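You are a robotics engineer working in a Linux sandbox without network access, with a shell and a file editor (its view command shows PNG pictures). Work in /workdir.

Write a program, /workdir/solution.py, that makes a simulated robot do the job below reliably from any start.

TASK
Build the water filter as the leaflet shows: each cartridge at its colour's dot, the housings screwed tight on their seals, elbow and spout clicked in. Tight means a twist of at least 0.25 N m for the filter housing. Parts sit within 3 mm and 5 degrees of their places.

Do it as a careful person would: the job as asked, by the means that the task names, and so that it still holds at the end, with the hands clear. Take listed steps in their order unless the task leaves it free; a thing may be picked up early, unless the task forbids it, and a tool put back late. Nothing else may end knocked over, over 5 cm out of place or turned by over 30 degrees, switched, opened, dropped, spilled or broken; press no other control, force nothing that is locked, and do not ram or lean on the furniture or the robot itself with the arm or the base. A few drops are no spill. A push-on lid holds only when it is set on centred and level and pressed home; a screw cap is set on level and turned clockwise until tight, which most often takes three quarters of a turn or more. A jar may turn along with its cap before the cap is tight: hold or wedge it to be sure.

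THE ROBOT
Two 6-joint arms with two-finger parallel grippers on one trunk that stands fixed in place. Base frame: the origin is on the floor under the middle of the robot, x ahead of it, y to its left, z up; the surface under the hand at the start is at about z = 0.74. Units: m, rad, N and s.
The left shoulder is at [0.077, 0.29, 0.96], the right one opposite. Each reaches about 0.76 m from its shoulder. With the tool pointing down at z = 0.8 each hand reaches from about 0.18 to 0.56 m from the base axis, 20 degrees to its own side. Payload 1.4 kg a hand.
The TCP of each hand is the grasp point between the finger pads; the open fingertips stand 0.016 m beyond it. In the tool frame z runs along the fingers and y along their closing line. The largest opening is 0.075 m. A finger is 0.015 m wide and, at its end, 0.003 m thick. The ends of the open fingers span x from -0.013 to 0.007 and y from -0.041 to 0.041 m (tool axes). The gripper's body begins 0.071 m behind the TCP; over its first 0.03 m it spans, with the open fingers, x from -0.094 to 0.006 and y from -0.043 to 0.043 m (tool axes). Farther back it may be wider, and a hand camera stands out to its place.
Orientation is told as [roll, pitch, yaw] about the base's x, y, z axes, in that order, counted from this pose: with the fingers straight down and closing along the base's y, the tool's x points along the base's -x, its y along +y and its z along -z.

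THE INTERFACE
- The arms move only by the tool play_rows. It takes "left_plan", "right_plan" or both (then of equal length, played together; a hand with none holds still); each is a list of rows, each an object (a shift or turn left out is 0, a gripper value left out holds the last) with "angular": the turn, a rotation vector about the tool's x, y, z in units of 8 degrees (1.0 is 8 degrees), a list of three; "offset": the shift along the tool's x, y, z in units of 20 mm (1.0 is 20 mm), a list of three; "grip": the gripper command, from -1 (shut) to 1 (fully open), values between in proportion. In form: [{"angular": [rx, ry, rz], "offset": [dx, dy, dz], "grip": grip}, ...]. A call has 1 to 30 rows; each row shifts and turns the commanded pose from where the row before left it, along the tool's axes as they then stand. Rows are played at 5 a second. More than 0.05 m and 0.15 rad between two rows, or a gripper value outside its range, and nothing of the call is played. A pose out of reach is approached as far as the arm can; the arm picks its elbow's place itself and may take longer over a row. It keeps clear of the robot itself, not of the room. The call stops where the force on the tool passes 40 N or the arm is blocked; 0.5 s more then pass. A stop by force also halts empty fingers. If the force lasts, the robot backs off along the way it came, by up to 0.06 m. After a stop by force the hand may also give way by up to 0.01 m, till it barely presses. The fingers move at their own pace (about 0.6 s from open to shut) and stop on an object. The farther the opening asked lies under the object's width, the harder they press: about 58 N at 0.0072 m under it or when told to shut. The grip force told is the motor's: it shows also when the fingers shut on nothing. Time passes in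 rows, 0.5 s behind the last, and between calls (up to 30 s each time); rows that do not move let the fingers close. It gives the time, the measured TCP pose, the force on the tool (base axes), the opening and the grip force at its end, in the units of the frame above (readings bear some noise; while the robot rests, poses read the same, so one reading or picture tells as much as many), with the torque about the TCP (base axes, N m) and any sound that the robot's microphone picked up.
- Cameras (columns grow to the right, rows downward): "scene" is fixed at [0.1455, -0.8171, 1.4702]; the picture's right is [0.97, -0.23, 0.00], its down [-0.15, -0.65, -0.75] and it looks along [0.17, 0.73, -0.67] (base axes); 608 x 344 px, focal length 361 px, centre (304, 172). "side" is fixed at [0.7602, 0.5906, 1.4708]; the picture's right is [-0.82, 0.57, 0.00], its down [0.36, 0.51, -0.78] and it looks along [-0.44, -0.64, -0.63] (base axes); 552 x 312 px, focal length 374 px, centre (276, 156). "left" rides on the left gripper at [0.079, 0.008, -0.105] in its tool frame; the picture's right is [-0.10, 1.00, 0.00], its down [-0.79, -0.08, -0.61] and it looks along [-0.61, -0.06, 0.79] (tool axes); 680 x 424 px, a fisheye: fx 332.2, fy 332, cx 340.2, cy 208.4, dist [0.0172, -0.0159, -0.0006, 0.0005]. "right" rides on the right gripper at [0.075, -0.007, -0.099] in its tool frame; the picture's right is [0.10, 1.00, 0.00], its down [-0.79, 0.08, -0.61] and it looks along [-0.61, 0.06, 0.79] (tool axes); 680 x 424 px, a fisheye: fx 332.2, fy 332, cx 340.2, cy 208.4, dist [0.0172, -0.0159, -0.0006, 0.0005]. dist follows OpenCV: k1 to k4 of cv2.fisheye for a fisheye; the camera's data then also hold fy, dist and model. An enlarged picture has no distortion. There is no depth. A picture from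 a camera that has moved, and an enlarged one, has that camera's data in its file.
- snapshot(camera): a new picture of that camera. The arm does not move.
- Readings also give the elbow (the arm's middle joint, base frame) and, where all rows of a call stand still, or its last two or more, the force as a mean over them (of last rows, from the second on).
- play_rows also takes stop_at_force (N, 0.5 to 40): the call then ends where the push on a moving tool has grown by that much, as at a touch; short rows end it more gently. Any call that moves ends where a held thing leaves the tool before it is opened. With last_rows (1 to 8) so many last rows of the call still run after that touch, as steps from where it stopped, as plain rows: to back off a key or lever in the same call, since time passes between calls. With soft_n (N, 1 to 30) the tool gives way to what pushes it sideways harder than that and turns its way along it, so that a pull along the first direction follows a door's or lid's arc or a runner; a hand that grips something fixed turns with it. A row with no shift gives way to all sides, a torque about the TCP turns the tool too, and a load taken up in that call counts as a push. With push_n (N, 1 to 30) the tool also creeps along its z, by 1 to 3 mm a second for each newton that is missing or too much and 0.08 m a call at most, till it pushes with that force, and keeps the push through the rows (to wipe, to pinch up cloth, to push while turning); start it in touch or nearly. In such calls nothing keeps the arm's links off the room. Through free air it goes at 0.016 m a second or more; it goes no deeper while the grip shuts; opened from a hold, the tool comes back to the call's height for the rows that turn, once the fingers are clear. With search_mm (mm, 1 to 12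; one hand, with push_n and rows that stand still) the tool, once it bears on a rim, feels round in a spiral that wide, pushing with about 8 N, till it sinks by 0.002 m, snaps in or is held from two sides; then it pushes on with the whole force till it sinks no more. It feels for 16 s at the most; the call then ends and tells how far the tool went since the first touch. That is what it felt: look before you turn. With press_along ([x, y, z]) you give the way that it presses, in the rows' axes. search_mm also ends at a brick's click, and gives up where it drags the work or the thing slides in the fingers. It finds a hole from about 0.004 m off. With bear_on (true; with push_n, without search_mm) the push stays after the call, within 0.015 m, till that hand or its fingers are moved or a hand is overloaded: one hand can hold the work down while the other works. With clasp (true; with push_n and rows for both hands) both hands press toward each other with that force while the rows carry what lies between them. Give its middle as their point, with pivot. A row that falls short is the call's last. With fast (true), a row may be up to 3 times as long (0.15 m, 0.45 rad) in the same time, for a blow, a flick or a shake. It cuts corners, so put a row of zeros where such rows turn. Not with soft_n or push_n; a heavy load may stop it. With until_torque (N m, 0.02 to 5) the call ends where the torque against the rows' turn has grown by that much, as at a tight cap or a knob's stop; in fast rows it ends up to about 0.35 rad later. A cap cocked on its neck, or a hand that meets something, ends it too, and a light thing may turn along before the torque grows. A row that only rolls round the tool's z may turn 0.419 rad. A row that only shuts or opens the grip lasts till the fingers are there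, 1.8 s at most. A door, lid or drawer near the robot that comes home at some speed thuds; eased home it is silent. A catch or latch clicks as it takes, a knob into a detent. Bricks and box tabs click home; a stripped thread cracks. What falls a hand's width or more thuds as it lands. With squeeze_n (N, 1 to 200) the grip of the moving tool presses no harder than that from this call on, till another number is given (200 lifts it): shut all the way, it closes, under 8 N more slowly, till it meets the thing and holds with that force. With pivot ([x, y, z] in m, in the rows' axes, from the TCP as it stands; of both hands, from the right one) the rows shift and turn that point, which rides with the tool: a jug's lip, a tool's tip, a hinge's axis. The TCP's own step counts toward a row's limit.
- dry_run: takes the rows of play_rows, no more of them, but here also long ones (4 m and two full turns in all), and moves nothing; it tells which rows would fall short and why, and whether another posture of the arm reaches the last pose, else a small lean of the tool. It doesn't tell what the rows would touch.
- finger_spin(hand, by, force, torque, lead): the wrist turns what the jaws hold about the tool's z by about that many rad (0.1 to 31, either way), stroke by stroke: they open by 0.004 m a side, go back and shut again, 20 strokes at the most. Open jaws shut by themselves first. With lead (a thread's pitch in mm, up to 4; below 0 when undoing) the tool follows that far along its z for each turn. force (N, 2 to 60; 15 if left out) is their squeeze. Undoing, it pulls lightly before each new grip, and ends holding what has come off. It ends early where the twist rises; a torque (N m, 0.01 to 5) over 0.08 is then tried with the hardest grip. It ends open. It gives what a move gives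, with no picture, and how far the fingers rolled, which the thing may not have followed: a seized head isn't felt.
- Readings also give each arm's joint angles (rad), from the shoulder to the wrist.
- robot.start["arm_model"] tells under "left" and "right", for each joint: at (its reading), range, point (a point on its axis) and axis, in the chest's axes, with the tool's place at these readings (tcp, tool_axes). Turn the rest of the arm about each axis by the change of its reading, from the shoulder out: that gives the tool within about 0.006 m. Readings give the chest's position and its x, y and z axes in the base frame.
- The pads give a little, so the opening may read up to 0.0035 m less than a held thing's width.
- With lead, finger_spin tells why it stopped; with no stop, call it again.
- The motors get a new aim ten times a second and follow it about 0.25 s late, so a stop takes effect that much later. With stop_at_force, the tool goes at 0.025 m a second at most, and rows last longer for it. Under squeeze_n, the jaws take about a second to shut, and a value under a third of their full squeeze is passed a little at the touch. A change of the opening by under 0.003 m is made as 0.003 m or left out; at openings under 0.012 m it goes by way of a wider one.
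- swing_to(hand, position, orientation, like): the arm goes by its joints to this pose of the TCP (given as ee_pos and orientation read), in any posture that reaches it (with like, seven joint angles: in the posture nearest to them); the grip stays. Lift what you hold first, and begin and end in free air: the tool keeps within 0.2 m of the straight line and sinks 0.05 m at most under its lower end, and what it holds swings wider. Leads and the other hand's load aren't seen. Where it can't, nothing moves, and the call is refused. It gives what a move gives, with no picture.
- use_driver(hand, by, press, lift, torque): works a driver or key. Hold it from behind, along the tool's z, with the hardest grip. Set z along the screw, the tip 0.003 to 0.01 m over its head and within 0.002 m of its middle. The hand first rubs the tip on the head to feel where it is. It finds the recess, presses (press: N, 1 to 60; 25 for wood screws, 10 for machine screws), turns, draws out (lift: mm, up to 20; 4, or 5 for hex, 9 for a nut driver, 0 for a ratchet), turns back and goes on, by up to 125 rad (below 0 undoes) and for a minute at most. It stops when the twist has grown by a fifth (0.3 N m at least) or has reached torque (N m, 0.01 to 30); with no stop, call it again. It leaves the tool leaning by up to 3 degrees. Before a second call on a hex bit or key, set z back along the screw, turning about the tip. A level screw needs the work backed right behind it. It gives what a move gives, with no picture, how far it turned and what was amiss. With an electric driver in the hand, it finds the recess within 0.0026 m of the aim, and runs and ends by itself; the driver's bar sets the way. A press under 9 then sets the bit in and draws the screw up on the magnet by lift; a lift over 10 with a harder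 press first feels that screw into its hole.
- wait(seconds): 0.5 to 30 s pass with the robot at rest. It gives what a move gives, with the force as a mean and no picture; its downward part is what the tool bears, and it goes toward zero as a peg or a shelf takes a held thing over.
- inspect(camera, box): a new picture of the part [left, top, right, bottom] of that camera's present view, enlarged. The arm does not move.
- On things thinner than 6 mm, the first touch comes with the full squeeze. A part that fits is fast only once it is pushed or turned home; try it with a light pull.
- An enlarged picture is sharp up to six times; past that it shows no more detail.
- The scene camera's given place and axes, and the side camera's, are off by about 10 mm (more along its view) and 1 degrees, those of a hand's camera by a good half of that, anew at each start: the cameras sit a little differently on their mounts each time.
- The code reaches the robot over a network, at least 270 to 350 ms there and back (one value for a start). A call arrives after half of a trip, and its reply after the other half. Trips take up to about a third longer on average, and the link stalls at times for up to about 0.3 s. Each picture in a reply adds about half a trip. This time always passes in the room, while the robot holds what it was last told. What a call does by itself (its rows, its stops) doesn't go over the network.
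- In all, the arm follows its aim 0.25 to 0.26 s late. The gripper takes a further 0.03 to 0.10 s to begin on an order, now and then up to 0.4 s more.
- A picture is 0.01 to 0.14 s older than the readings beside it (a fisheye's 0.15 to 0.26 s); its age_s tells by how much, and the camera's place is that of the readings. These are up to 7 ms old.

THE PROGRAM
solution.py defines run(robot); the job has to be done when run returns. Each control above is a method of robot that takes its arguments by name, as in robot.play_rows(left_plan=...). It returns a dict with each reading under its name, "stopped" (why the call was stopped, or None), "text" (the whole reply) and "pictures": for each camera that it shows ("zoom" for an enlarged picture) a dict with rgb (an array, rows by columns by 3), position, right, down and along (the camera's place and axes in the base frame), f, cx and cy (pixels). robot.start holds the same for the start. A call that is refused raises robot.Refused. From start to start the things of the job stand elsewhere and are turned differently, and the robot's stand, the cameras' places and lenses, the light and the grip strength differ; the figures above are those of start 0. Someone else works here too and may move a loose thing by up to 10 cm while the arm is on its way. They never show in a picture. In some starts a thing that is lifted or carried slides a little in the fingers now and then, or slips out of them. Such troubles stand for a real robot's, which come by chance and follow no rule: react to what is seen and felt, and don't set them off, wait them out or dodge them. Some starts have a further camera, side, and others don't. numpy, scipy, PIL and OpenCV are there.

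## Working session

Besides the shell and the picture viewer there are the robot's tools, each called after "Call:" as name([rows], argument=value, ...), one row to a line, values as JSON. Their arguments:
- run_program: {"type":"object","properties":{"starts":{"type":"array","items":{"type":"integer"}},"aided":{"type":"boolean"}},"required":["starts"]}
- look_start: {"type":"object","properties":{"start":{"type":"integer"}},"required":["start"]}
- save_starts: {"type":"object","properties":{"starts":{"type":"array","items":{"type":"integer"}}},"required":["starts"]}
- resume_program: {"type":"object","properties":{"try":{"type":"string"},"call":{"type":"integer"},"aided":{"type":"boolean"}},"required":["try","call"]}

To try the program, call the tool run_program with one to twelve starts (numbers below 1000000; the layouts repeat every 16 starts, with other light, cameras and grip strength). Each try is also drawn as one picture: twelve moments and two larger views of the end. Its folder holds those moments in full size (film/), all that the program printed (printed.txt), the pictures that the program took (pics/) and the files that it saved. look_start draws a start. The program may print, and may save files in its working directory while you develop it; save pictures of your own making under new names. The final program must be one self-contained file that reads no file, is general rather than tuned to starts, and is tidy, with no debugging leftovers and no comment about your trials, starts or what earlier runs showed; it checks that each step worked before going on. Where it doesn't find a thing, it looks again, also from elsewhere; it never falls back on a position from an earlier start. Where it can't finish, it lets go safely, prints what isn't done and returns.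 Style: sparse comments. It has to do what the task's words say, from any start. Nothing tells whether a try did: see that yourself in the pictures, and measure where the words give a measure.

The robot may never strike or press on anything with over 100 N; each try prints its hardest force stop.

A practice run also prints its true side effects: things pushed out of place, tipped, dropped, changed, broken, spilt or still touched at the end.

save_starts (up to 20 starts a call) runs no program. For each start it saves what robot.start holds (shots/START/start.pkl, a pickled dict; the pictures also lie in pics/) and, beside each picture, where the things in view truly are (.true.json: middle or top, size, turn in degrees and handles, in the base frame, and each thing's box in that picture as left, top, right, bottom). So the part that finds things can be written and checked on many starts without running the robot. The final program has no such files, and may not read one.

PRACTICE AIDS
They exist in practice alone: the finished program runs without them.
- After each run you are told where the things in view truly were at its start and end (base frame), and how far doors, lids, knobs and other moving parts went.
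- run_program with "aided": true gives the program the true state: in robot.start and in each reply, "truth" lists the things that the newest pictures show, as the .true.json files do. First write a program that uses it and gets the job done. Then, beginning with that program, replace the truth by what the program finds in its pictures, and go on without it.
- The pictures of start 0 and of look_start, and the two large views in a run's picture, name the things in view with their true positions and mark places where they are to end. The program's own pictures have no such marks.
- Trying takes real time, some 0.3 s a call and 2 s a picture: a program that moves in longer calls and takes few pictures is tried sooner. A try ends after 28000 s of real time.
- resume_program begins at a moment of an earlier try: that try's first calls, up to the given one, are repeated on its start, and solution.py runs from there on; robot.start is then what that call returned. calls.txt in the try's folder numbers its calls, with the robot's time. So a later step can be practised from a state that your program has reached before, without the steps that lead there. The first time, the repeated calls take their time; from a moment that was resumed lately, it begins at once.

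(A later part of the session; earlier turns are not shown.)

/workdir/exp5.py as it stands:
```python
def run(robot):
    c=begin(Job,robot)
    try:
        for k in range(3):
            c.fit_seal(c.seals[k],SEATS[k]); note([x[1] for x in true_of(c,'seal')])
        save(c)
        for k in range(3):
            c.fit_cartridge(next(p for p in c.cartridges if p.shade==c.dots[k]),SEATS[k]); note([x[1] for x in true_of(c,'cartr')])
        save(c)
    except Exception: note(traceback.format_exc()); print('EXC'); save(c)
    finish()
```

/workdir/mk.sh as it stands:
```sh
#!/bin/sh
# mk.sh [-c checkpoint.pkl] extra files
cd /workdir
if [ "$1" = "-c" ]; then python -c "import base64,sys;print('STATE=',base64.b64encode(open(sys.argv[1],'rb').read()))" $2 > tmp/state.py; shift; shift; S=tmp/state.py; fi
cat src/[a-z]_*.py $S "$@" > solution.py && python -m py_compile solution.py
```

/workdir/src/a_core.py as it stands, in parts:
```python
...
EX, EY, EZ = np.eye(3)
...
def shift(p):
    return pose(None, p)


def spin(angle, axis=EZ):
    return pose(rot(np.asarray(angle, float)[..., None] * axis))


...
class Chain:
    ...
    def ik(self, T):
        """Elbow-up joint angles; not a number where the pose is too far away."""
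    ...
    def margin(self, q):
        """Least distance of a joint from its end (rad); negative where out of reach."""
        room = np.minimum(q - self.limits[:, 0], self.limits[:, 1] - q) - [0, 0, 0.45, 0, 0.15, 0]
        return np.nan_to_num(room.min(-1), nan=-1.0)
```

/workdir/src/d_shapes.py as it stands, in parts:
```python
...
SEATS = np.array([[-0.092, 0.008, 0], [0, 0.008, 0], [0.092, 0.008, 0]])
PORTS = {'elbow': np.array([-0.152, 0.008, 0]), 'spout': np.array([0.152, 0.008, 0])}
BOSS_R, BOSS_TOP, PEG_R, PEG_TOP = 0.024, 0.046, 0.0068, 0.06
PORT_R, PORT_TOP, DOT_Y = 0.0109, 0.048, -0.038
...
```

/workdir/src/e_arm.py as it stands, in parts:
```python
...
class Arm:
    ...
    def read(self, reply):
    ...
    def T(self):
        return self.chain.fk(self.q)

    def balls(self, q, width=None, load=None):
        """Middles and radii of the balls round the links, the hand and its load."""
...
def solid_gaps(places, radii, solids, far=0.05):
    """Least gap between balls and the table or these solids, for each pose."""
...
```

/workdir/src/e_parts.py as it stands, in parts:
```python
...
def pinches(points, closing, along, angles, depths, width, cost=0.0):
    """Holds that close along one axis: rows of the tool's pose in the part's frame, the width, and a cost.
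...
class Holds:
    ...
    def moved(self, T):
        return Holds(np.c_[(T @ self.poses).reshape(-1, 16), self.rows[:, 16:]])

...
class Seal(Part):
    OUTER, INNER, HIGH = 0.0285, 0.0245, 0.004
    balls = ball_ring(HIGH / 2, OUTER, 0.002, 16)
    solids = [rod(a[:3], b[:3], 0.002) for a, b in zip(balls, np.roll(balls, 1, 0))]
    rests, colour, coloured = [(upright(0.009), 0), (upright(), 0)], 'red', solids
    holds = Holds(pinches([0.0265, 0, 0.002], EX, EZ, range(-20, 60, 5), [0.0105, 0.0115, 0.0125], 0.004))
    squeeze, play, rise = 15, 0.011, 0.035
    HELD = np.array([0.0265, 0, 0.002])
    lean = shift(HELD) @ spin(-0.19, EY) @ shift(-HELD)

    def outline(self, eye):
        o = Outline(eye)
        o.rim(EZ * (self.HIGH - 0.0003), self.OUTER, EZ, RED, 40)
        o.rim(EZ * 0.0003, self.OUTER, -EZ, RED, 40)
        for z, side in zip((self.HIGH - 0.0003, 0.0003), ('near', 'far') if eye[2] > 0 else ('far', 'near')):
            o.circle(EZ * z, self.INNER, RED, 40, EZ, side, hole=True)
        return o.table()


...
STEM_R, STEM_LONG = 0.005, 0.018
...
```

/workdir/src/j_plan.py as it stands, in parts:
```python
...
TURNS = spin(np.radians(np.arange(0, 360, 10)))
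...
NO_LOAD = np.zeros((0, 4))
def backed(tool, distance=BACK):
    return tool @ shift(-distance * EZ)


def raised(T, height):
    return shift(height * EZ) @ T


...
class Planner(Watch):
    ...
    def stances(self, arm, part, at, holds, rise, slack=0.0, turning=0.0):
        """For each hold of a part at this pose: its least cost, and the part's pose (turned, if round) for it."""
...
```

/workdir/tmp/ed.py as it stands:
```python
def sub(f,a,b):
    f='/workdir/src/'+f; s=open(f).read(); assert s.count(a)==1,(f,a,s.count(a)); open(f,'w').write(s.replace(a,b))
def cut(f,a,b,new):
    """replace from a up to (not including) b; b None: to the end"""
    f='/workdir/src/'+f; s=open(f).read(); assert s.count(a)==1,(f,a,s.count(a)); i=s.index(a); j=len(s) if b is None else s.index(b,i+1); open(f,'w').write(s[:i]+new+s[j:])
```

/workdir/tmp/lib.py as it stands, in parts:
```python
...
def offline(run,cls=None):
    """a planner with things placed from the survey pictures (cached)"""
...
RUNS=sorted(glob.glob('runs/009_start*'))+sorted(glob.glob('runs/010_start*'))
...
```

```bash
cd /workdir && python - <<'E'
exec(open('/workdir/tmp/ed.py').read())
sub('e_parts.py',"    holds = Holds(pinches([0.0265, 0, 0.002], EX, EZ, range(-20, 60, 5), [0.0105, 0.0115, 0.0125], 0.004))\n","    holds = Holds(*(pinches([0.0265, 0, 0.002], side * EX, EZ, range(-20, 60, 5), [0.0105, 0.012], 0.004) for side in (1, -1)))\n")
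E
cat > tmp/q1.py <<'E'
exec(open('/workdir/tmp/lib.py').read())
def seat(c,p,k):
    B=c.base.T
    if isinstance(p,Seal): return B@shift(SEATS[k]+EZ*0.055)
    if isinstance(p,Cartridge): return B@shift(SEATS[k]+EZ*BOSS_TOP)
    if isinstance(p,Housing): return B@shift(SEATS[k]+EZ*0.034)
    if p is c.elbow: return B@shift(PORTS['elbow']+EZ*(PORT_TOP-STEM_LONG))@spin(np.pi)
    return B@shift(PORTS['spout']+EZ*(PORT_TOP-STEM_LONG))
W=sys.argv[3]
for r in RUNS[int(sys.argv[1]):int(sys.argv[2])]:
    c=offline(r); line=r[-2:]+' B %.2f %.2f %4d'%(*c.base.T[:2,3],np.degrees(np.arctan2(c.base.T[1,0],c.base.T[0,0])))
    t=time.time()
    for w,ps in zip('sched',(c.seals,c.cartridges,c.housings,[c.elbow],[c.spout])):
        if w in W: line+=' |'
        for k,p in enumerate(ps):
            if p.T is None: line+=' ---'; continue
            S=seat(c,p,k)
            if w in W:
              pk=[c.stances(a,p,p.T,p.holds,0.03)[0] for a in c.arms]
              pl=[c.stances(a,p,S,p.holds.moved(p.lean),p.rise)[0] for a in c.arms]
              d=min((a+b).min() for a,b in zip(pk,pl))
              f=lambda x:''.join(n if np.isfinite(v.min()) else '.' for n,v in zip('LR',x))
              line+=f' {f(pk)}>{f(pl)}'+('%.1f'%d if np.isfinite(d) else ' H ')
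            p.T=S if not isinstance(p,Seal) else S@shift(-EZ*.025)
    print(line,round(time.time()-t),flush=True)
E
(python tmp/q1.py 0 8 s > tmp/o1 &  python tmp/q1.py 8 16 s > tmp/o2; wait); cat tmp/o1 tmp/o2
```

```text
16 B 0.55 0.07  -94 | LR>L.0.9 LR>L.1.0 LR>.R H  1
17 B 0.46 0.02  129 | LR>.R0.8 LR>LR0.8 LR>LR0.8 2
18 B 0.49 -0.02  -90 | LR>L.0.7 LR>LR0.7 .R>.R0.8 --- 1
19 B 0.47 0.01   59 | LR>LR0.7 LR>LR0.8 LR>L.0.7 2
20 B 0.48 0.05  -88 | LR>L.0.6 LR>LR0.6 LR>LR0.6 2
21 B 0.57 -0.04 -105 | LR>.. H  LR>.. H  LR>.R0.7 --- 1
22 B 0.51 0.07  -82 | LR>L.0.6 LR>L.0.6 LR>LR0.6 1
23 B 0.42 -0.04  -88 | LR>LR0.6 LR>LR0.6 LR>LR0.6 2
24 B 0.53 0.05  -73 | LR>L.0.6 LR>L.0.7 LR>.. H  1
25 B 0.45 0.17   75 | LR>LR0.7 LR>L.0.7 LR>L.0.7 2
26 B 0.59 0.03  103 | LR>.. H  LR>.. H  LR>L.0.6 1
27 B 0.55 0.10   92 | LR>L.0.9 LR>L.0.6 L.>L.0.7 1
28 B 0.56 -0.09  121 | LR>.R0.8 LR>.R0.7 LR>LR0.6 1
29 B 0.48 -0.01 -107 | LR>L.0.7 LR>LR0.7 LR>LR0.7 2
30 B 0.47 -0.02  117 | LR>.R0.8 LR>LR0.8 .R>LR0.9 2
31 B 0.39 -0.09  -85 | LR>LR0.7 LR>LR0.7 LR>.R0.7 2
```

```bash
cd /workdir && cat > tmp/a1.py <<'E'
exec(open('/workdir/tmp/lib.py').read())
for r,k in (('21',0),('21',1),('26',1),('24',2)):
  c=offline([x for x in RUNS if x.endswith(r)][0]); p=c.seals[0]; at=c.base.T@shift(SEATS[k]+EZ*.055); H=p.holds.moved(p.lean); print(r,at[:3,3])
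  for a in c.arms:
    tools=(at@TURNS)[:,None]@H.poses; tools=tools.reshape(-1,4,4)
    ms=[a.chain.margin(a.chain.ik(T)) for T in (tools,backed(tools),raised(tools,.035))]; m=np.min(ms,0); ok=np.flatnonzero(m>.03)
    print(a.name,len(ok),[round(x.max(),2) for x in ms],m.max())
    if len(ok):
        q=a.chain.ik(tools[ok]); pl,ra=a.balls(q,.015,NO_LOAD)
        G=np.array([solid_gaps(pl[:,4:],ra[4:],[s.moved(t.T) for s in t.solids]) for t in c.things if t.T is not None]); names=[t.name for t in c.things if t.T is not None]
        for i in np.argsort(-G.min(0))[:3]: print('   ',names[G[:,i].argmin()],G[:,i].min().round(4),m[ok[i]].round(2),q[i],tools[ok[i]][:3,2])
E
python tmp/a1.py
```

```text
21 [0.6045 0.0446 0.795 ]
left 36 [np.float64(0.15), np.float64(0.21), np.float64(0.15)] 0.1536408097576416
    base 0.0044 0.09 [0.2369 1.3011 0.6515 0.8386 1.1265 1.9263] [ 0.2063 -0.4839 -0.8504]
    base 0.0044 0.07 [ 0.6402  1.3031  0.6385  0.8503  1.9979 -1.9147] [ 0.5034  0.1526 -0.8504]
    base 0.0043 0.14 [0.2166 1.2923 0.7176 0.7571 1.0375 1.9208] [ 0.2039 -0.558  -0.8044]
right 0 [np.float64(-0.05), np.float64(0.02), np.float64(-0.05)] -0.05464740691862824
21 [ 0.5807 -0.0443  0.795 ]
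left 1 [np.float64(0.04), np.float64(0.16), np.float64(0.07)] 0.04018869432260813
    base -0.0086 0.04 [ 0.8582  1.4939  0.5251  0.6     2.4227 -1.9868] [ 0.7883  0.2477 -0.5633]
right 54 [np.float64(0.18), np.float64(0.25), np.float64(0.18)] 0.18215381836378342
    base 0.0048 0.05 [ 0.5954  1.2334  0.6599  0.9788  1.7467 -1.9339] [ 0.3166  0.0009 -0.9485]
    base 0.0048 0.08 [0.3196 1.2014 0.7252 0.9387 1.403  1.9764] [ 0.2044  0.2419 -0.9485]
    base 0.0047 0.14 [ 0.6203  1.1995  0.7617  0.8853  1.8355 -1.9161] [ 0.3819 -0.0509 -0.9228]
26 [0.5861 0.025  0.795 ]
left 41 [np.float64(0.17), np.float64(0.23), np.float64(0.17)] 0.16643460083822315
    base 0.0045 0.08 [ 0.6634  1.2727  0.6585  0.8893  1.9158 -1.9143] [ 0.4476  0.0871 -0.89  ]
    base 0.0045 0.12 [0.2993 1.2493 0.7114 0.8529 1.2213 1.9417] [ 0.1935 -0.4129 -0.89  ]
    base 0.0044 0.16 [ 0.6857  1.2568  0.7338  0.8074  2.0054 -1.9034] [ 0.5083  0.1357 -0.8504]
right 6 [np.float64(0.1), np.float64(0.16), np.float64(0.1)] 0.09504288075199363
    base 0.0033 0.07 [ 0.8017  1.4065  0.5818  0.705   2.2558 -1.9522] [ 0.6909 -0.2012 -0.6944]
    base 0.0023 0.06 [ 0.8     1.4134  0.572   0.7067  2.2551 -1.9542] [ 0.6909 -0.2012 -0.6944]
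    base 0.0009 0.1 [ 0.8164  1.4188  0.6163  0.6258  2.3432 -1.964 ] [ 0.7379 -0.2388 -0.6312]
24 [ 0.5661 -0.033   0.795 ]
left 28 [np.float64(0.15), np.float64(0.21), np.float64(0.15)] 0.1461485643048488
    base 0.0043 0.09 [ 0.8004  1.3318  0.6338  0.7994  2.0928 -1.9207] [ 0.5823  0.1175 -0.8044]
    base 0.0043 0.05 [0.3599 1.3457 0.6061 0.8181 1.0443 1.912 ] [ 0.1194 -0.5819 -0.8044]
    base 0.0042 0.14 [ 0.8191  1.3313  0.6869  0.7225  2.1819 -1.9192] [ 0.6398  0.1574 -0.7523]
right 79 [np.float64(0.24), np.float64(0.3), np.float64(0.19)] 0.1945099169860522
    base 0.005 0.09 [ 0.6002  1.1994  0.697   1.0055  1.6552 -1.9497] [ 0.2475  0.0593 -0.9671]
    base 0.005 0.06 [0.3715 1.176  0.7463 0.9768 1.4848 1.9978] [ 0.1962  0.162  -0.9671]
    base 0.0048 0.13 [ 0.6263  1.1597  0.8047  0.9091  1.7432 -1.9282] [ 0.3165  0.0093 -0.9485]
```

```bash
cd /workdir && sed -i 's/side \* EX, EZ, range(-20, 60, 5)/side * EX, EZ, range(-50, 25, 5)/' src/e_parts.py && (python tmp/q1.py 0 8 s > tmp/o1 &  python tmp/q1.py 8 16 s > tmp/o2; wait); cat tmp/o1 tmp/o2; sh mk.sh -c runs/022_start20/ck0040.pkl src/dev1.py exp5.py
```

```text
16 B 0.55 0.07  -94 | LR>LR0.9 LR>LR1.0 LR>LR H  2
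17 B 0.46 0.02  129 | LR>LR0.8 LR>LR0.8 LR>LR0.8 3
18 B 0.49 -0.02  -90 | LR>LR0.7 LR>LR0.7 .R>LR0.8 --- 3
19 B 0.47 0.01   59 | LR>LR0.7 LR>LR0.8 LR>LR0.7 3
20 B 0.48 0.05  -88 | LR>LR0.6 LR>LR0.6 LR>LR0.6 3
21 B 0.57 -0.04 -105 | LR>LR H  LR>LR H  LR>LR0.7 --- 2
22 B 0.51 0.07  -82 | LR>LR0.6 LR>LR0.6 LR>LR0.6 2
23 B 0.42 -0.04  -88 | LR>LR0.6 LR>LR0.6 LR>LR0.6 3
24 B 0.53 0.05  -73 | LR>LR0.6 LR>LR0.7 LR>LR0.7 2
25 B 0.45 0.17   75 | LR>LR0.7 LR>LR0.7 LR>L.0.7 3
26 B 0.59 0.03  103 | LR>LR0.7 LR>LR0.7 LR>LR0.6 2
27 B 0.55 0.10   92 | LR>LR0.9 LR>LR0.6 L.>LR0.7 2
28 B 0.56 -0.09  121 | LR>.R0.8 LR>LR0.7 LR>LR0.6 2
29 B 0.48 -0.01 -107 | LR>LR0.7 LR>LR0.7 LR>LR0.7 3
30 B 0.47 -0.02  117 | LR>LR0.8 LR>LR0.8 .R>LR0.9 3
31 B 0.39 -0.09  -85 | LR>LR0.7 LR>LR0.7 LR>LR0.7 3
```

Call:
resume_program(try="runs/022_start20", call=40, aided=true)

```text
start 20: the program ran to its end; ended at 396 s after 198 calls; force stops 0; side effects: none; picture: runs/030_start20/film.png
truly, at the start (base frame, m): water filter base middle [0.491, 0.054, 0.77], turned -89.0 degrees; red seal middle [0.36, 0.074, 0.751], turned -90.0 degrees; white filter cartridge middle [0.456, -0.34, 0.789], turned 118.0 degrees; red seal middle [0.36, -0.016, 0.751], turned -90.0 degrees; black filter cartridge middle [0.372, -0.185, 0.789], turned -150.0 degrees; red seal middle [0.36, -0.106, 0.751], turned -90.0 degrees; green filter cartridge middle [0.357, -0.326, 0.789], turned 12.0 degrees; filter housing middle [0.356, 0.335, 0.769], turned 27.0 degrees; filter housing middle [0.505, 0.492, 0.769], turned 94.0 degrees; filter housing middle [0.508, 0.314, 0.769], turned 20.0 degrees; swan-neck spout middle [0.558, -0.195, 0.747], turned -94.0 degrees; blue inlet elbow middle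 [0.569, -0.308, 0.748], turned -119.0 degrees; wooden rest middle [0.36, -0.016, 0.744], turned -90.0 degrees; leaflet middle [0.718, 0.142, 0.873], turned -91.0 degrees
truly, at the end (base frame, m): water filter base middle [0.491, 0.054, 0.77], turned -89.0 degrees; red seal middle [0.497, 0.147, 0.772], turned -50.0 degrees; white filter cartridge middle [0.456, -0.34, 0.789], turned 118.0 degrees; red seal middle [0.502, 0.054, 0.781], turned -158.0 degrees; black filter cartridge middle [0.372, -0.185, 0.789], turned -150.0 degrees; red seal middle [0.36, -0.107, 0.751], turned -88.0 degrees; green filter cartridge middle [0.357, -0.326, 0.789], turned 12.0 degrees; filter housing middle [0.356, 0.335, 0.769], turned 27.0 degrees; filter housing middle [0.505, 0.492, 0.769], turned 94.0 degrees; filter housing middle [0.508, 0.314, 0.769], turned 20.0 degrees; swan-neck spout middle [0.558, -0.195, 0.747], turned -94.0 degrees; blue inlet elbow middle [0.569, -0.308, 0.748], turned -119.0 degrees; wooden rest middle [0.356, -0.017, 0.744], turned -88.0 degrees; leaflet middle [0.718, 0.142, 0.873], turned -91.0 degrees
EXC
```

```bash
cd /workdir; grep -v "\] base " runs/030_start20/note.txt | cut -c1-150 | head -120
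```

```text
[43] pick seal left 0.84 [-1.7474  0.233   0.    ]
[49] seize [ 0.6115  0.1397 -0.0402 -1.4818 -1.4338  2.8405] 0.0042 0.004
[51] gauge 0.73 60 [  0.6423   0.2436  -0.9029  -5.6223 -26.2333  -0.5226] []
[56] gauge 0.74 483 [-1.1842 -1.6441 -0.402  -3.1068 -2.8175  3.7346] [ 1.327   0.8853 -5.3295  1.1464 -2.2122 -1.5504  1.5506  2.7219 -4.7797]
[62] lasso [23.4039 -0.1487 52.8503]
[63] lasso [25.9201 -0.2953 52.0763]
[68] on base seal [0.26, 0.64, 0.56, 0.07, 0.19, 0.61] 110 [-91.5713   7.5897  38.9003 281.443  -88.5323  -8.7655]
[68] press left -0.2616679198361975 0.0009879426746088773 [-0.0852  0.0309  0.0504] [ 0.2241  0.1294 -0.9659]
[77] sink 0.0 [-1.1855 -1.4636 12.9603] [ 4.4 -0.8  2. ]
[78] sink 0.0 [-0.7087 -0.9414 10.967 ] [-0.1  0.1  2.7]
[79] sink 0.0 [-1.0592 -0.6988  5.6946] [ 2.1 -1.2  1.9]
[80] sink 0.0 [-0.8456 -0.7956  1.643 ] [0.6 0.1 2.3]
[81] sink 0.0 [-0.3394 -1.147  -0.2348] [1.7 0.  3.5]
[82] sink 0.0 [-0.4084 -1.2692 -0.296 ] [-1.4  0.7  2.1]
[83] sink 2.5 [ 0.0212 -1.3054 -2.0251] [ 1.  -1.   4.7]
[84] sink 2.5 [ 0.2804 -1.75   -2.8645] [-1.4 -0.4  5.7]
[84] left -0.0028644855318563645 0.0
[90] on base seal [0.39, 0.41, 0.36, 0.39, 0.43, 0.41] 91 [-91.5341   7.0216  34.1611  -7.49   -15.0143   0.5968]
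[90] press left -0.16268537499292246 0.0013115865702548733 [-0.0676 -0.0041  0.0386] [ 0.1294 -0.2241 -0.9659]
[97] sink 0.0 [-1.2635  0.2682  7.6177] [-0.9  1.   3.2]
[98] sink 0.0 [-1.9859  0.3415  1.8833] [-3.1  2.1  2. ]
[99] sink 0.0 [-1.2828  0.8026 -2.1671] [-5.5  2.8  2.3]
[100] sink 0.0 [-1.5392 -0.2758 -2.4456] [0.2 0.5 3. ]
[101] sink 2.5 [-1.3391  0.1843 -3.2708] [ 1.8 -1.2  6.1]
[101] left -0.003270848623400213 0.0
[107] on base seal [0.66, 0.61, 0.51, 0.61, 0.18, 0.41] 88 [-92.2005   6.8079  29.5744 -10.4706   0.2507  -0.0139]
[108] [[-92.9, 7.6, 32.0], [68.7, -134.2, 11.0], [158.7, -133.8, 11.0]]
[112] pick seal left 0.75 [-4.1989  0.458   0.    ]
[119] seize [-2.744  -3.2032 -1.5234  7.8938 -7.6787 -0.6045] 0.0042 0.004
[121] gauge 0.69 54 [ -1.8453  -0.111   -1.5076   6.6022 -17.0661  -3.8869] []
[126] gauge 0.71 436 [-1.2757 -0.4379  0.3683 -7.0732  5.203   0.2638] [-0.1648  0.5388 -0.7596  0.4984 -0.8288 -0.2515  0.7348  0.8465 -3.7642]
[131] lasso [23.7223  0.5284 52.5717]
[132] lasso [25.0285  0.3476 52.132 ]
[137] on base seal [0.64, 0.51, 0.67, 0.15, 0.4, 0.63] 94 [  -0.0604    7.5581   37.0807  228.5987 -123.6079  -26.2728]
[137] press left -0.22277931676403406 0.0011034705776240858 [0.0129 0.0285 0.0477] [ 0.1294 -0.2241 -0.9659]
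[143] sink 0.0 [ 0.8736 -1.0774  7.8852] [ 3.8 -2.   0.9]
[144] sink 0.0 [ 2.4185 -2.0948  4.4693] [ 2.8 -1.   1.2]
[145] sink 0.0 [ 2.6432 -1.922   0.3164] [-3.6  3.2  1. ]
[146] sink 0.0 [ 0.4071 -0.7588 -0.7306] [-7.3  4.9  0.3]
[147] sink 0.0 [ 0.5209 -0.9087 -0.5003] [1.4 0.  0.4]
[148] sink 2.5 [-0.0178 -0.3649 -2.138 ] [-5.3  3.6  2.4]
[149] sink 2.5 [ 0.0502 -0.519  -2.8087] [-2.9  1.8  4.1]
[149] left -0.0028086913460816376 0.0
[155] on base seal [0.04, 0.07, 0.08, 0.61, 0.53, 0.08] 121 [   0.8277   11.2646   40.5149 -315.2082  152.0543    7.2276]
[155] press left -0.20102740563277988 0.0011193224375999158 [-0.0089 -0.0101  0.0534] [-0.0755 -0.0436 -0.9962]
[164] sink 0.0 [-0.5862 -0.2592 18.4719] [ 0.7 -0.2  1.3]
[165] sink 0.0 [-1.0385 -0.0811 14.8237] [0.3 0.2 1.2]
[166] sink 0.0 [-0.6019 -0.5284 11.2654] [ 0.6 -0.5  1.8]
[167] sink 0.0 [-0.534  -0.7349  7.8312] [ 1.7 -1.2  1.9]
[168] sink 0.0 [ 0.712  -1.6405  4.2298] [ 4.1 -1.9  1.5]
[169] sink 0.0 [-0.7469 -0.2511 -0.9072] [ 5.7 -4.2  1.1]
[170] sink 0.0 [-1.7352  0.6293 -3.718 ] [-4.4  2.6  0.8]
[171] sink 0.0 [-0.9117  0.4822 -5.0277] [ 0.2 -0.3  1.8]
[172] sink 0.0 [-2.2326  0.5272 -7.5821] [-1.3  1.9  1.1]
[173] sink 2.5 [-2.1075  0.5595 -8.0154] [-2.6  1.9  4.2]
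[173] left -0.008015422946495043 0.0
[180] on base seal [0.09, 0.08, 0.11, 0.58, 0.56, 0.13] 125 [   0.2961   11.2564   40.0866 -319.2174  128.6556    9.1833]
[180] press left -0.24921801369101104 0.0012539254780231505 [-0.0075 -0.011   0.0528] [-0.0755 -0.0436 -0.9962]
[186] sink 0.0 [-1.3375 -0.2277 16.3203] [-2.1  1.9  1.2]
[187] sink 0.0 [-1.1774  0.1947  9.6377] [-7.8  6.   0.5]
[188] sink 0.0 [ 0.8713 -1.5188  6.7144] [0.9 0.2 2. ]
[189] sink 0.0 [-0.2286 -1.0592  2.7592] [ 2.4 -0.3  1.9]
[190] sink 0.0 [-0.9762  0.0301 -1.4034] [-5.4  4.1  2.3]
[191] sink 0.0 [-1.8325  0.1249 -3.5145] [-7.   6.   1.3]
[192] sink 0.0 [-1.4798  0.6158 -4.2263] [-4.   1.8  2.7]
[193] sink 2.5 [-2.8394  0.663  -6.7364] [ 6.  -3.9  3.8]
[193] left -0.006736441089104872 0.0
[199] on base seal [0.19, 0.12, 0.09, 0.57, 0.49, 0.14] 124 [   0.3861   10.6625   39.4637 -309.6951   95.4854   12.6529]
[199] press left -0.25081824236458145 0.0012666479336840828 [-0.0076 -0.0118  0.0517] [-0.0755 -0.0436 -0.9962]
[208] sink 0.0 [-0.9863  0.1585 15.748 ] [0.2 0.  1.7]
[209] sink 0.0 [-1.1475  0.444  11.1955] [ 0.7 -0.3  2. ]
[210] sink 0.0 [-1.3643  1.3864  5.1227] [-4.3  3.1  1.7]
[211] sink 0.0 [-2.2598  1.0285 -0.9437] [ 3.3 -3.4  1.2]
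[212] sink 0.0 [-3.3134  1.9971 -4.7422] [-2.3  1.2  1.1]
[213] sink 0.0 [-2.0932  1.0625 -6.1478] [ 4.8 -3.5  1.1]
[214] sink 2.5 [-2.3511  1.5241 -7.6051] [-2.2  1.6  6.3]
[214] left -0.007605121454676067 0.0
[220] on base seal [0.09, 0.11, 0.11, 0.59, 0.5, 0.09] 124 [  -0.0245   10.5571   39.9721 -305.7124  110.9306    9.8903]
[220] press left -0.24930878881230314 0.0012422274571215809 [-0.0079 -0.0119  0.0522] [-0.0755 -0.0436 -0.9962]
[228] sink 0.0 [-0.6829  0.405  17.198 ] [ 0.7 -0.3  1.9]
[229] sink 0.0 [ 0.8525 -0.7007 13.0694] [-11.2   9.    1.7]
[230] sink 0.0 [ 0.0057 -0.2109  8.6297] [-1.4  1.1  0.9]
[231] sink 0.0 [ 0.2607 -0.5538  6.0325] [1.1 0.  1.4]
[232] sink 0.0 [-0.1476 -0.437   3.3977] [0.8 0.6 1.3]
[233] sink 0.0 [-1.0311 -0.096   0.9267] [-4.2  3.6  1.1]
[234] sink 0.0 [-1.2121 -0.0136  0.2072] [0.9 0.9 3.1]
[235] sink 2.5 [-4.1457  0.3688 -6.5596] [-2.4  1.5  3.7]
[235] left -0.006559567386431597 0.0
[238] Traceback (most recent call last):
  File "solution.py", line 2287, in run
    c.fit_seal(c.seals[k],SEATS[k]); note([x[1] for x in true_of(c,'seal')])
    ~~~~~~~~~~^^^^^^^^^^^^^^^^^^^^^
  File "solution.py", line 2145, in fit_seal
    raise Trouble('a seal does not lie flat')
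<run_path>.Trouble: a seal does not lie flat

[238] CHECKPOINT
```

```bash
cd /workdir && ls && wc -l src/*.py
```

```text
__pycache__
exp1.py
exp2.py
exp3.py
exp4.py
exp5.py
exp6.py
mk.sh
pics
runs
shots
solution.py
src
start0
tmp
   176 src/a_core.py
    81 src/b_cam.py
   264 src/c_edge.py
    93 src/d_shapes.py
    58 src/dev0.py
    84 src/dev1.py
   249 src/e_arm.py
   240 src/e_parts.py
   129 src/f_rig.py
    88 src/g_cal.py
   183 src/g_map.py
   148 src/h_job.py
   208 src/i_see.py
   115 src/j_plan.py
   130 src/k_hands.py
    93 src/l_job.py
  2339 total
```

```bash
cd /workdir && cat src/k_hands.py src/l_job.py
```

```text
# ---------------------------------------------------------------- taking, passing and setting down

def single(grasp, width):
    return Holds(np.r_[grasp.ravel(), width, 0])


class Hands(Planner):
    """Moves the parts."""

    def bring(self, part, seat):
        """Takes a part and passes it on till it is held so that it can go to its seat; gives the hand and the seat."""
        seat = self.base.T @ seat
        ends = {arm: self.stances(arm, part, seat, part.holds.moved(part.lean), part.rise)[0] for arm in self.arms}
        if not self.holder(part):
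            self.pick(part, *self.best_pick(part, ends))
        for _ in range(4):
            arm = self.holder(part)
            hold = single(arm.grasp, arm.span)
            cost, turned_seat = self.stances(arm, part, seat, hold.moved(part.lean), part.rise, slack=0.003)
            if np.isfinite(cost[0]):
                return arm, inv(self.base.T) @ turned_seat[0]
            self.hand_over(arm, part, *self.best_meeting(arm, part, hold, ends))
        raise Trouble(f'no good hold of the {part.name} was reached')

    def pick(self, part, arm, grasp, width):
        self.grip(arm, opening(part, width))
        self.go(arm, arm.chain.ik(backed(part.T @ grasp)))
        view = self.look(arm, apply(part.T, part.middle), part.reach + 0.02)
        share, T = locate(part, [view], part.T, 0.003)
        note('pick', part.name, arm.name, round(share, 2), (apply(T, part.middle) - apply(part.T, part.middle)) * 1e3)
        if share < part.sure - 0.15:
            raise Lost(part)
        part.T = T
        self.seize(arm, part, grasp, width)
        self.line(arm, raised(arm.T, 0.03))
        self.check_hold(arm)

    def seize(self, arm, part, grasp, width):
        tool = part.T @ grasp
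        way = tool[:3, 2]
        self.line(arm, backed(tool, 0.028))
        self.settle(arm, backed(tool, 0.028), way, 0.0015, tries=2)
        self.line(arm, tool, 0.007)
        self.settle(arm, tool, way, tries=3)
        off = twist(inv(tool) @ arm.T)
        self.grip(arm, 0, part.squeeze)
        note('seize', off * 1e3, arm.width, width)
        if not -0.005 < arm.width - width < 0.003:
            self.let_go(arm, opening(part, width))
            raise Lost(part)
        arm.held, arm.span, arm.grasp = part, width, grasp @ nudge(off * [1, 0, 1, 0, 1, 0])

    def check_hold(self, arm):
        part = arm.held
        if arm.width < 0.5 * arm.span:
            arm.held = None
            raise Lost(part)
        self.gauge(arm, [self.look(arm, *self.held_view(arm))], doubt=0.6)

    def held_view(self, arm):
        part = arm.held
        return apply(arm.T @ inv(arm.grasp), part.middle), part.reach + 0.02

    def let_go(self, arm, width):
        tool = arm.T
        self.grip(arm, width)
        arm.held = None
        self.line(arm, backed(tool), 0.01)

    def hand_over(self, giver, part, tool, grasp, width):
        taker = self.other(giver)
        self.go(giver, giver.chain.ik(tool))
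        self.check_hold(giver)
        self.grip(taker, opening(part, width))
        self.go(taker, taker.chain.ik(backed(part.T @ grasp)), make_way=False)
        view = self.look(taker, apply(part.T, part.middle), part.reach + 0.02)
        middle = shift(apply(part.T, part.middle))
        before, after = inv(view.T) @ middle, inv(middle) @ part.T
        fit = Fit([(view, part.outline, lambda x: before @ nudge(x) @ after)], [0.0015] * 3 + [0.015] * 3)
        fit.search(10).search(5).refine((3, 2, 2))
        note('meet', round(fit.share, 2), fit.count, fit.x * 1e3)
        drawfit(fit, 'meet')
        if fit.share > 0.4:
            part.T = middle @ nudge(fit.x) @ after
        self.seize(taker, part, grasp, width)
        self.let_go(giver, opening(part, giver.span))
        self.check_hold(taker)

    def both_look(self, arm, at, skip, size=0.07):
        """Enlarged pictures of a place by this hand's camera and, from another side, by the other's."""
        other, views = self.other(arm), [self.look(arm, at, size)]
        points = at + np.vstack([ball_ring(z, 0.012, 0, 4)[:, :3] for z in (0, 0.02)])
        worth, q = self.good_view(other, points, skip, [views[0].T[:3, 3] - at])
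        if worth > 0.1:
            self.go(other, q, make_way=False)
            views.append(self.look(other, at, size))
        return views

    def line_up(self, arm, seat, height):
        """Brings the held part this high over its seat (on the base), and looks at both from two sides."""
        part, goal = arm.held, lambda height: raised(self.base.T @ seat @ arm.grasp, height)
        self.go(arm, arm.chain.ik(goal(part.rise)))
        self.line(arm, goal(height))
        at = raised(self.base.T @ seat, height)[:3, 3]
        self.gauge(arm, self.both_look(arm, at, [part]), at)

    def bear(self, arm, tool, point, force, twisting=0.0, rows=2):
        """Goes to this pose of the tool, pushing a point of it down and turning it clockwise as hard as given."""
        q = arm.chain.ik(blend(arm.T, tool, np.arange(1, rows + 1) / rows))
        J = arm.chain.jacobian(q[-1], apply(tool, point))
        torque = np.linspace(arm.torque, -J[2] * force - J[5] * twisting, rows + 1)[1:]
        return self.follow(arm, q, False, torque)

    def sink(self, arm, tool, point, most=4.0, step=0.005):
        """Lowers a point of the tool to where this pose has it, pushing where it is held up; gives the height left."""
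        force, goal = 0.0, apply(tool, point)
        height = lambda: apply(arm.T, point)[2] - goal[2]
        for _ in range(60):
            before = height()
            self.bear(arm, raised(tool, max(before - step, min(before, 0) - 0.002)), point, force)
            note('sink', force, (apply(arm.T, point) - goal) * 1e3, arm.force)
            if before - height() > 0.001 and height() > -0.006:
                force = 0.0 if height() > 0.004 else force
            elif force >= most:
                break
            else:
                force = min(force + 2.5, most)
        return height()


# ---------------------------------------------------------------- the job

TIP_CORNERS = np.stack(grid([0.006, -0.005], [-0.002, 0.002], [0.0154]), 1)


def leaning_tools():
    """Orientations of a hand that points about downward."""
    azimuth, lean, roll = (np.radians(a) for a in grid(range(0, 360, 30), range(5, 56, 10), range(0, 360, 15)))
    return pose(rot(lean[:, None] * turned(EX, EZ, azimuth))) @ spin(roll) @ pose(DOWN)


class Job(Hands):
    """Builds the filter. Seats are poses in the base's frame."""

    def fit_seal(self, seal, place):
        """Loops the ring's far side over the boss, draws it up to the wall and drops it."""
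        seat = shift(place + EZ * PLATE[2])
        arm, over = self.bring(seal, raised(seat, 0.025))
        self.line_up(arm, over @ seal.lean, 0.014)
        at = apply(self.base.T, place + EZ * 0.042)

        def tool(out, height):
            """The held side this far from the boss's axis, and this high."""
            return self.base.T @ over @ shift([out, 0, height - over[2, 3]] - seal.HELD) @ seal.lean @ arm.grasp

        self.line(arm, tool(0.0245, 0.063))
        self.settle(arm, tool(0.0245, 0.0585), -EZ, 0.0008)
        for step in ((0.0245, 0.0515), (0.0275, 0.0505)):
            self.line(arm, tool(*step), 0.003, free=False)
            note('lasso', (apply(inv(self.base.T @ over) @ arm.T @ inv(arm.grasp), seal.HELD) + EZ * over[2, 3]) * 1e3)
        self.grip(arm, arm.width + 0.006)
        arm.held, seal.mounted, seal.T = None, True, self.base.T @ seat
        self.line(arm, raised(arm.T, 0.035), 0.008)
        for _ in range(5):
            top = self.seal_top(arm, seal, seat)
            if top[2] < seat[2, 3] + seal.HIGH + 0.002:
                return
            arm = self.press_seal(seal, seat, top, arm)
        raise Trouble('a seal does not lie flat')

    def seal_top(self, arm, seal, seat):
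        """The highest point of a ring on its boss."""
        at = apply(self.base.T @ seat, EZ * 0.008)
        views = self.both_look(arm, at, [seal, self.base], 0.06)
        self.adopt(self.sight_base(views, at))
        cocked = [raised(seat, 0.008) @ spin(0.22, turned(EX, EZ, a)) for a in np.arange(5) * 0.4 * np.pi]
        share, T = self.on_base(seal, views, self.base.T @ np.array([seat, *cocked]), [0.0007, 0.0007, 0.003, 0.08, 0.08, 1e-6])
        if share < 0.4:
            raise Lost(seal)
        ring = apply(inv(self.base.T) @ T, ball_ring(seal.HIGH, seal.HELD[0], 0, 72)[:, :3])
        return ring[ring[:, 2].argmax()]

    def press_seal(self, seal, seat, top, first):
        """Pushes the high side of a cocked ring down with a fingertip."""
        out = unit((top - seat[:3, 3]) * [1, 1, 0])
        spot = lambda height: apply(self.base.T, seat[:3, 3] * [1, 1, 0] + 0.0265 * out + height * EZ)
        turns = leaning_tools()
        corners = TIP_CORNERS[apply(turns, TIP_CORNERS)[..., 2].argmin(1)]
        tools = shift(spot(0.039)) @ turns @ shift(-corners)
        options = []
        for arm in self.arms:
            q = arm.chain.ik(np.array([tools, raised(tools, 0.04)]))
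            margin = arm.chain.margin(q).min(0)
            room = self.space(arm, [seal, self.base], alone=True, width=0.0).clearance(q[0])
            rub = self.space(arm, [seal], alone=True, width=0.0).clearance(q[0])
            cost = 0.6 * np.exp(-np.maximum(margin, 0) / 0.12) - 300 * np.minimum(rub, 0.001) + 0.5 * joint_length(q[1] - arm.q)
            cost = np.where((margin > 0.06) & (room > 0.005), cost + 0.2 * (arm is not first), np.inf)
            options.append((cost.min(), arm, cost.argmin(), rub[cost.argmin()]))
        cost, arm, k, rub = min(options, key=lambda option: option[0])
        note('press', arm.name, cost, rub, top, turns[k][:3, 2])
        if not np.isfinite(cost):
            raise Trouble('no way was found to press the seal down')
        goal = lambda height: shift(spot(height)) @ turns[k] @ shift(-corners[k])
        self.grip(arm, 0.0, 10)
        self.go(arm, arm.chain.ik(goal(0.08)))
        self.line(arm, goal(0.062))
        self.adopt(self.sight_base([self.look(arm, spot(0.04), 0.07)], spot(0.04)))
        self.settle(arm, goal(max(top[2], 0.046) + 0.004), -EZ, 0.0007, corners[k])
        note('left', self.sink(arm, goal(0.036), corners[k], 2.5), arm.width)
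        shot(self, spot(0.04), True)
        self.line(arm, raised(arm.T, 0.04))
        return arm

    def fit_cartridge(self, cartridge, place):
        arm, seat = self.bring(cartridge, shift(place + EZ * BOSS_TOP))
        self.line_up(arm, seat, 0.022)
        tool, end = self.base.T @ seat @ arm.grasp, inv(arm.grasp)[:3, 3]
        self.settle(arm, raised(tool, 0.018), -EZ, 0.001, end)
        note('left', self.sink(arm, tool, end, 3))
        self.let_go(arm, opening(cartridge, arm.span))
        cartridge.mounted, cartridge.T = True, self.base.T @ seat
```

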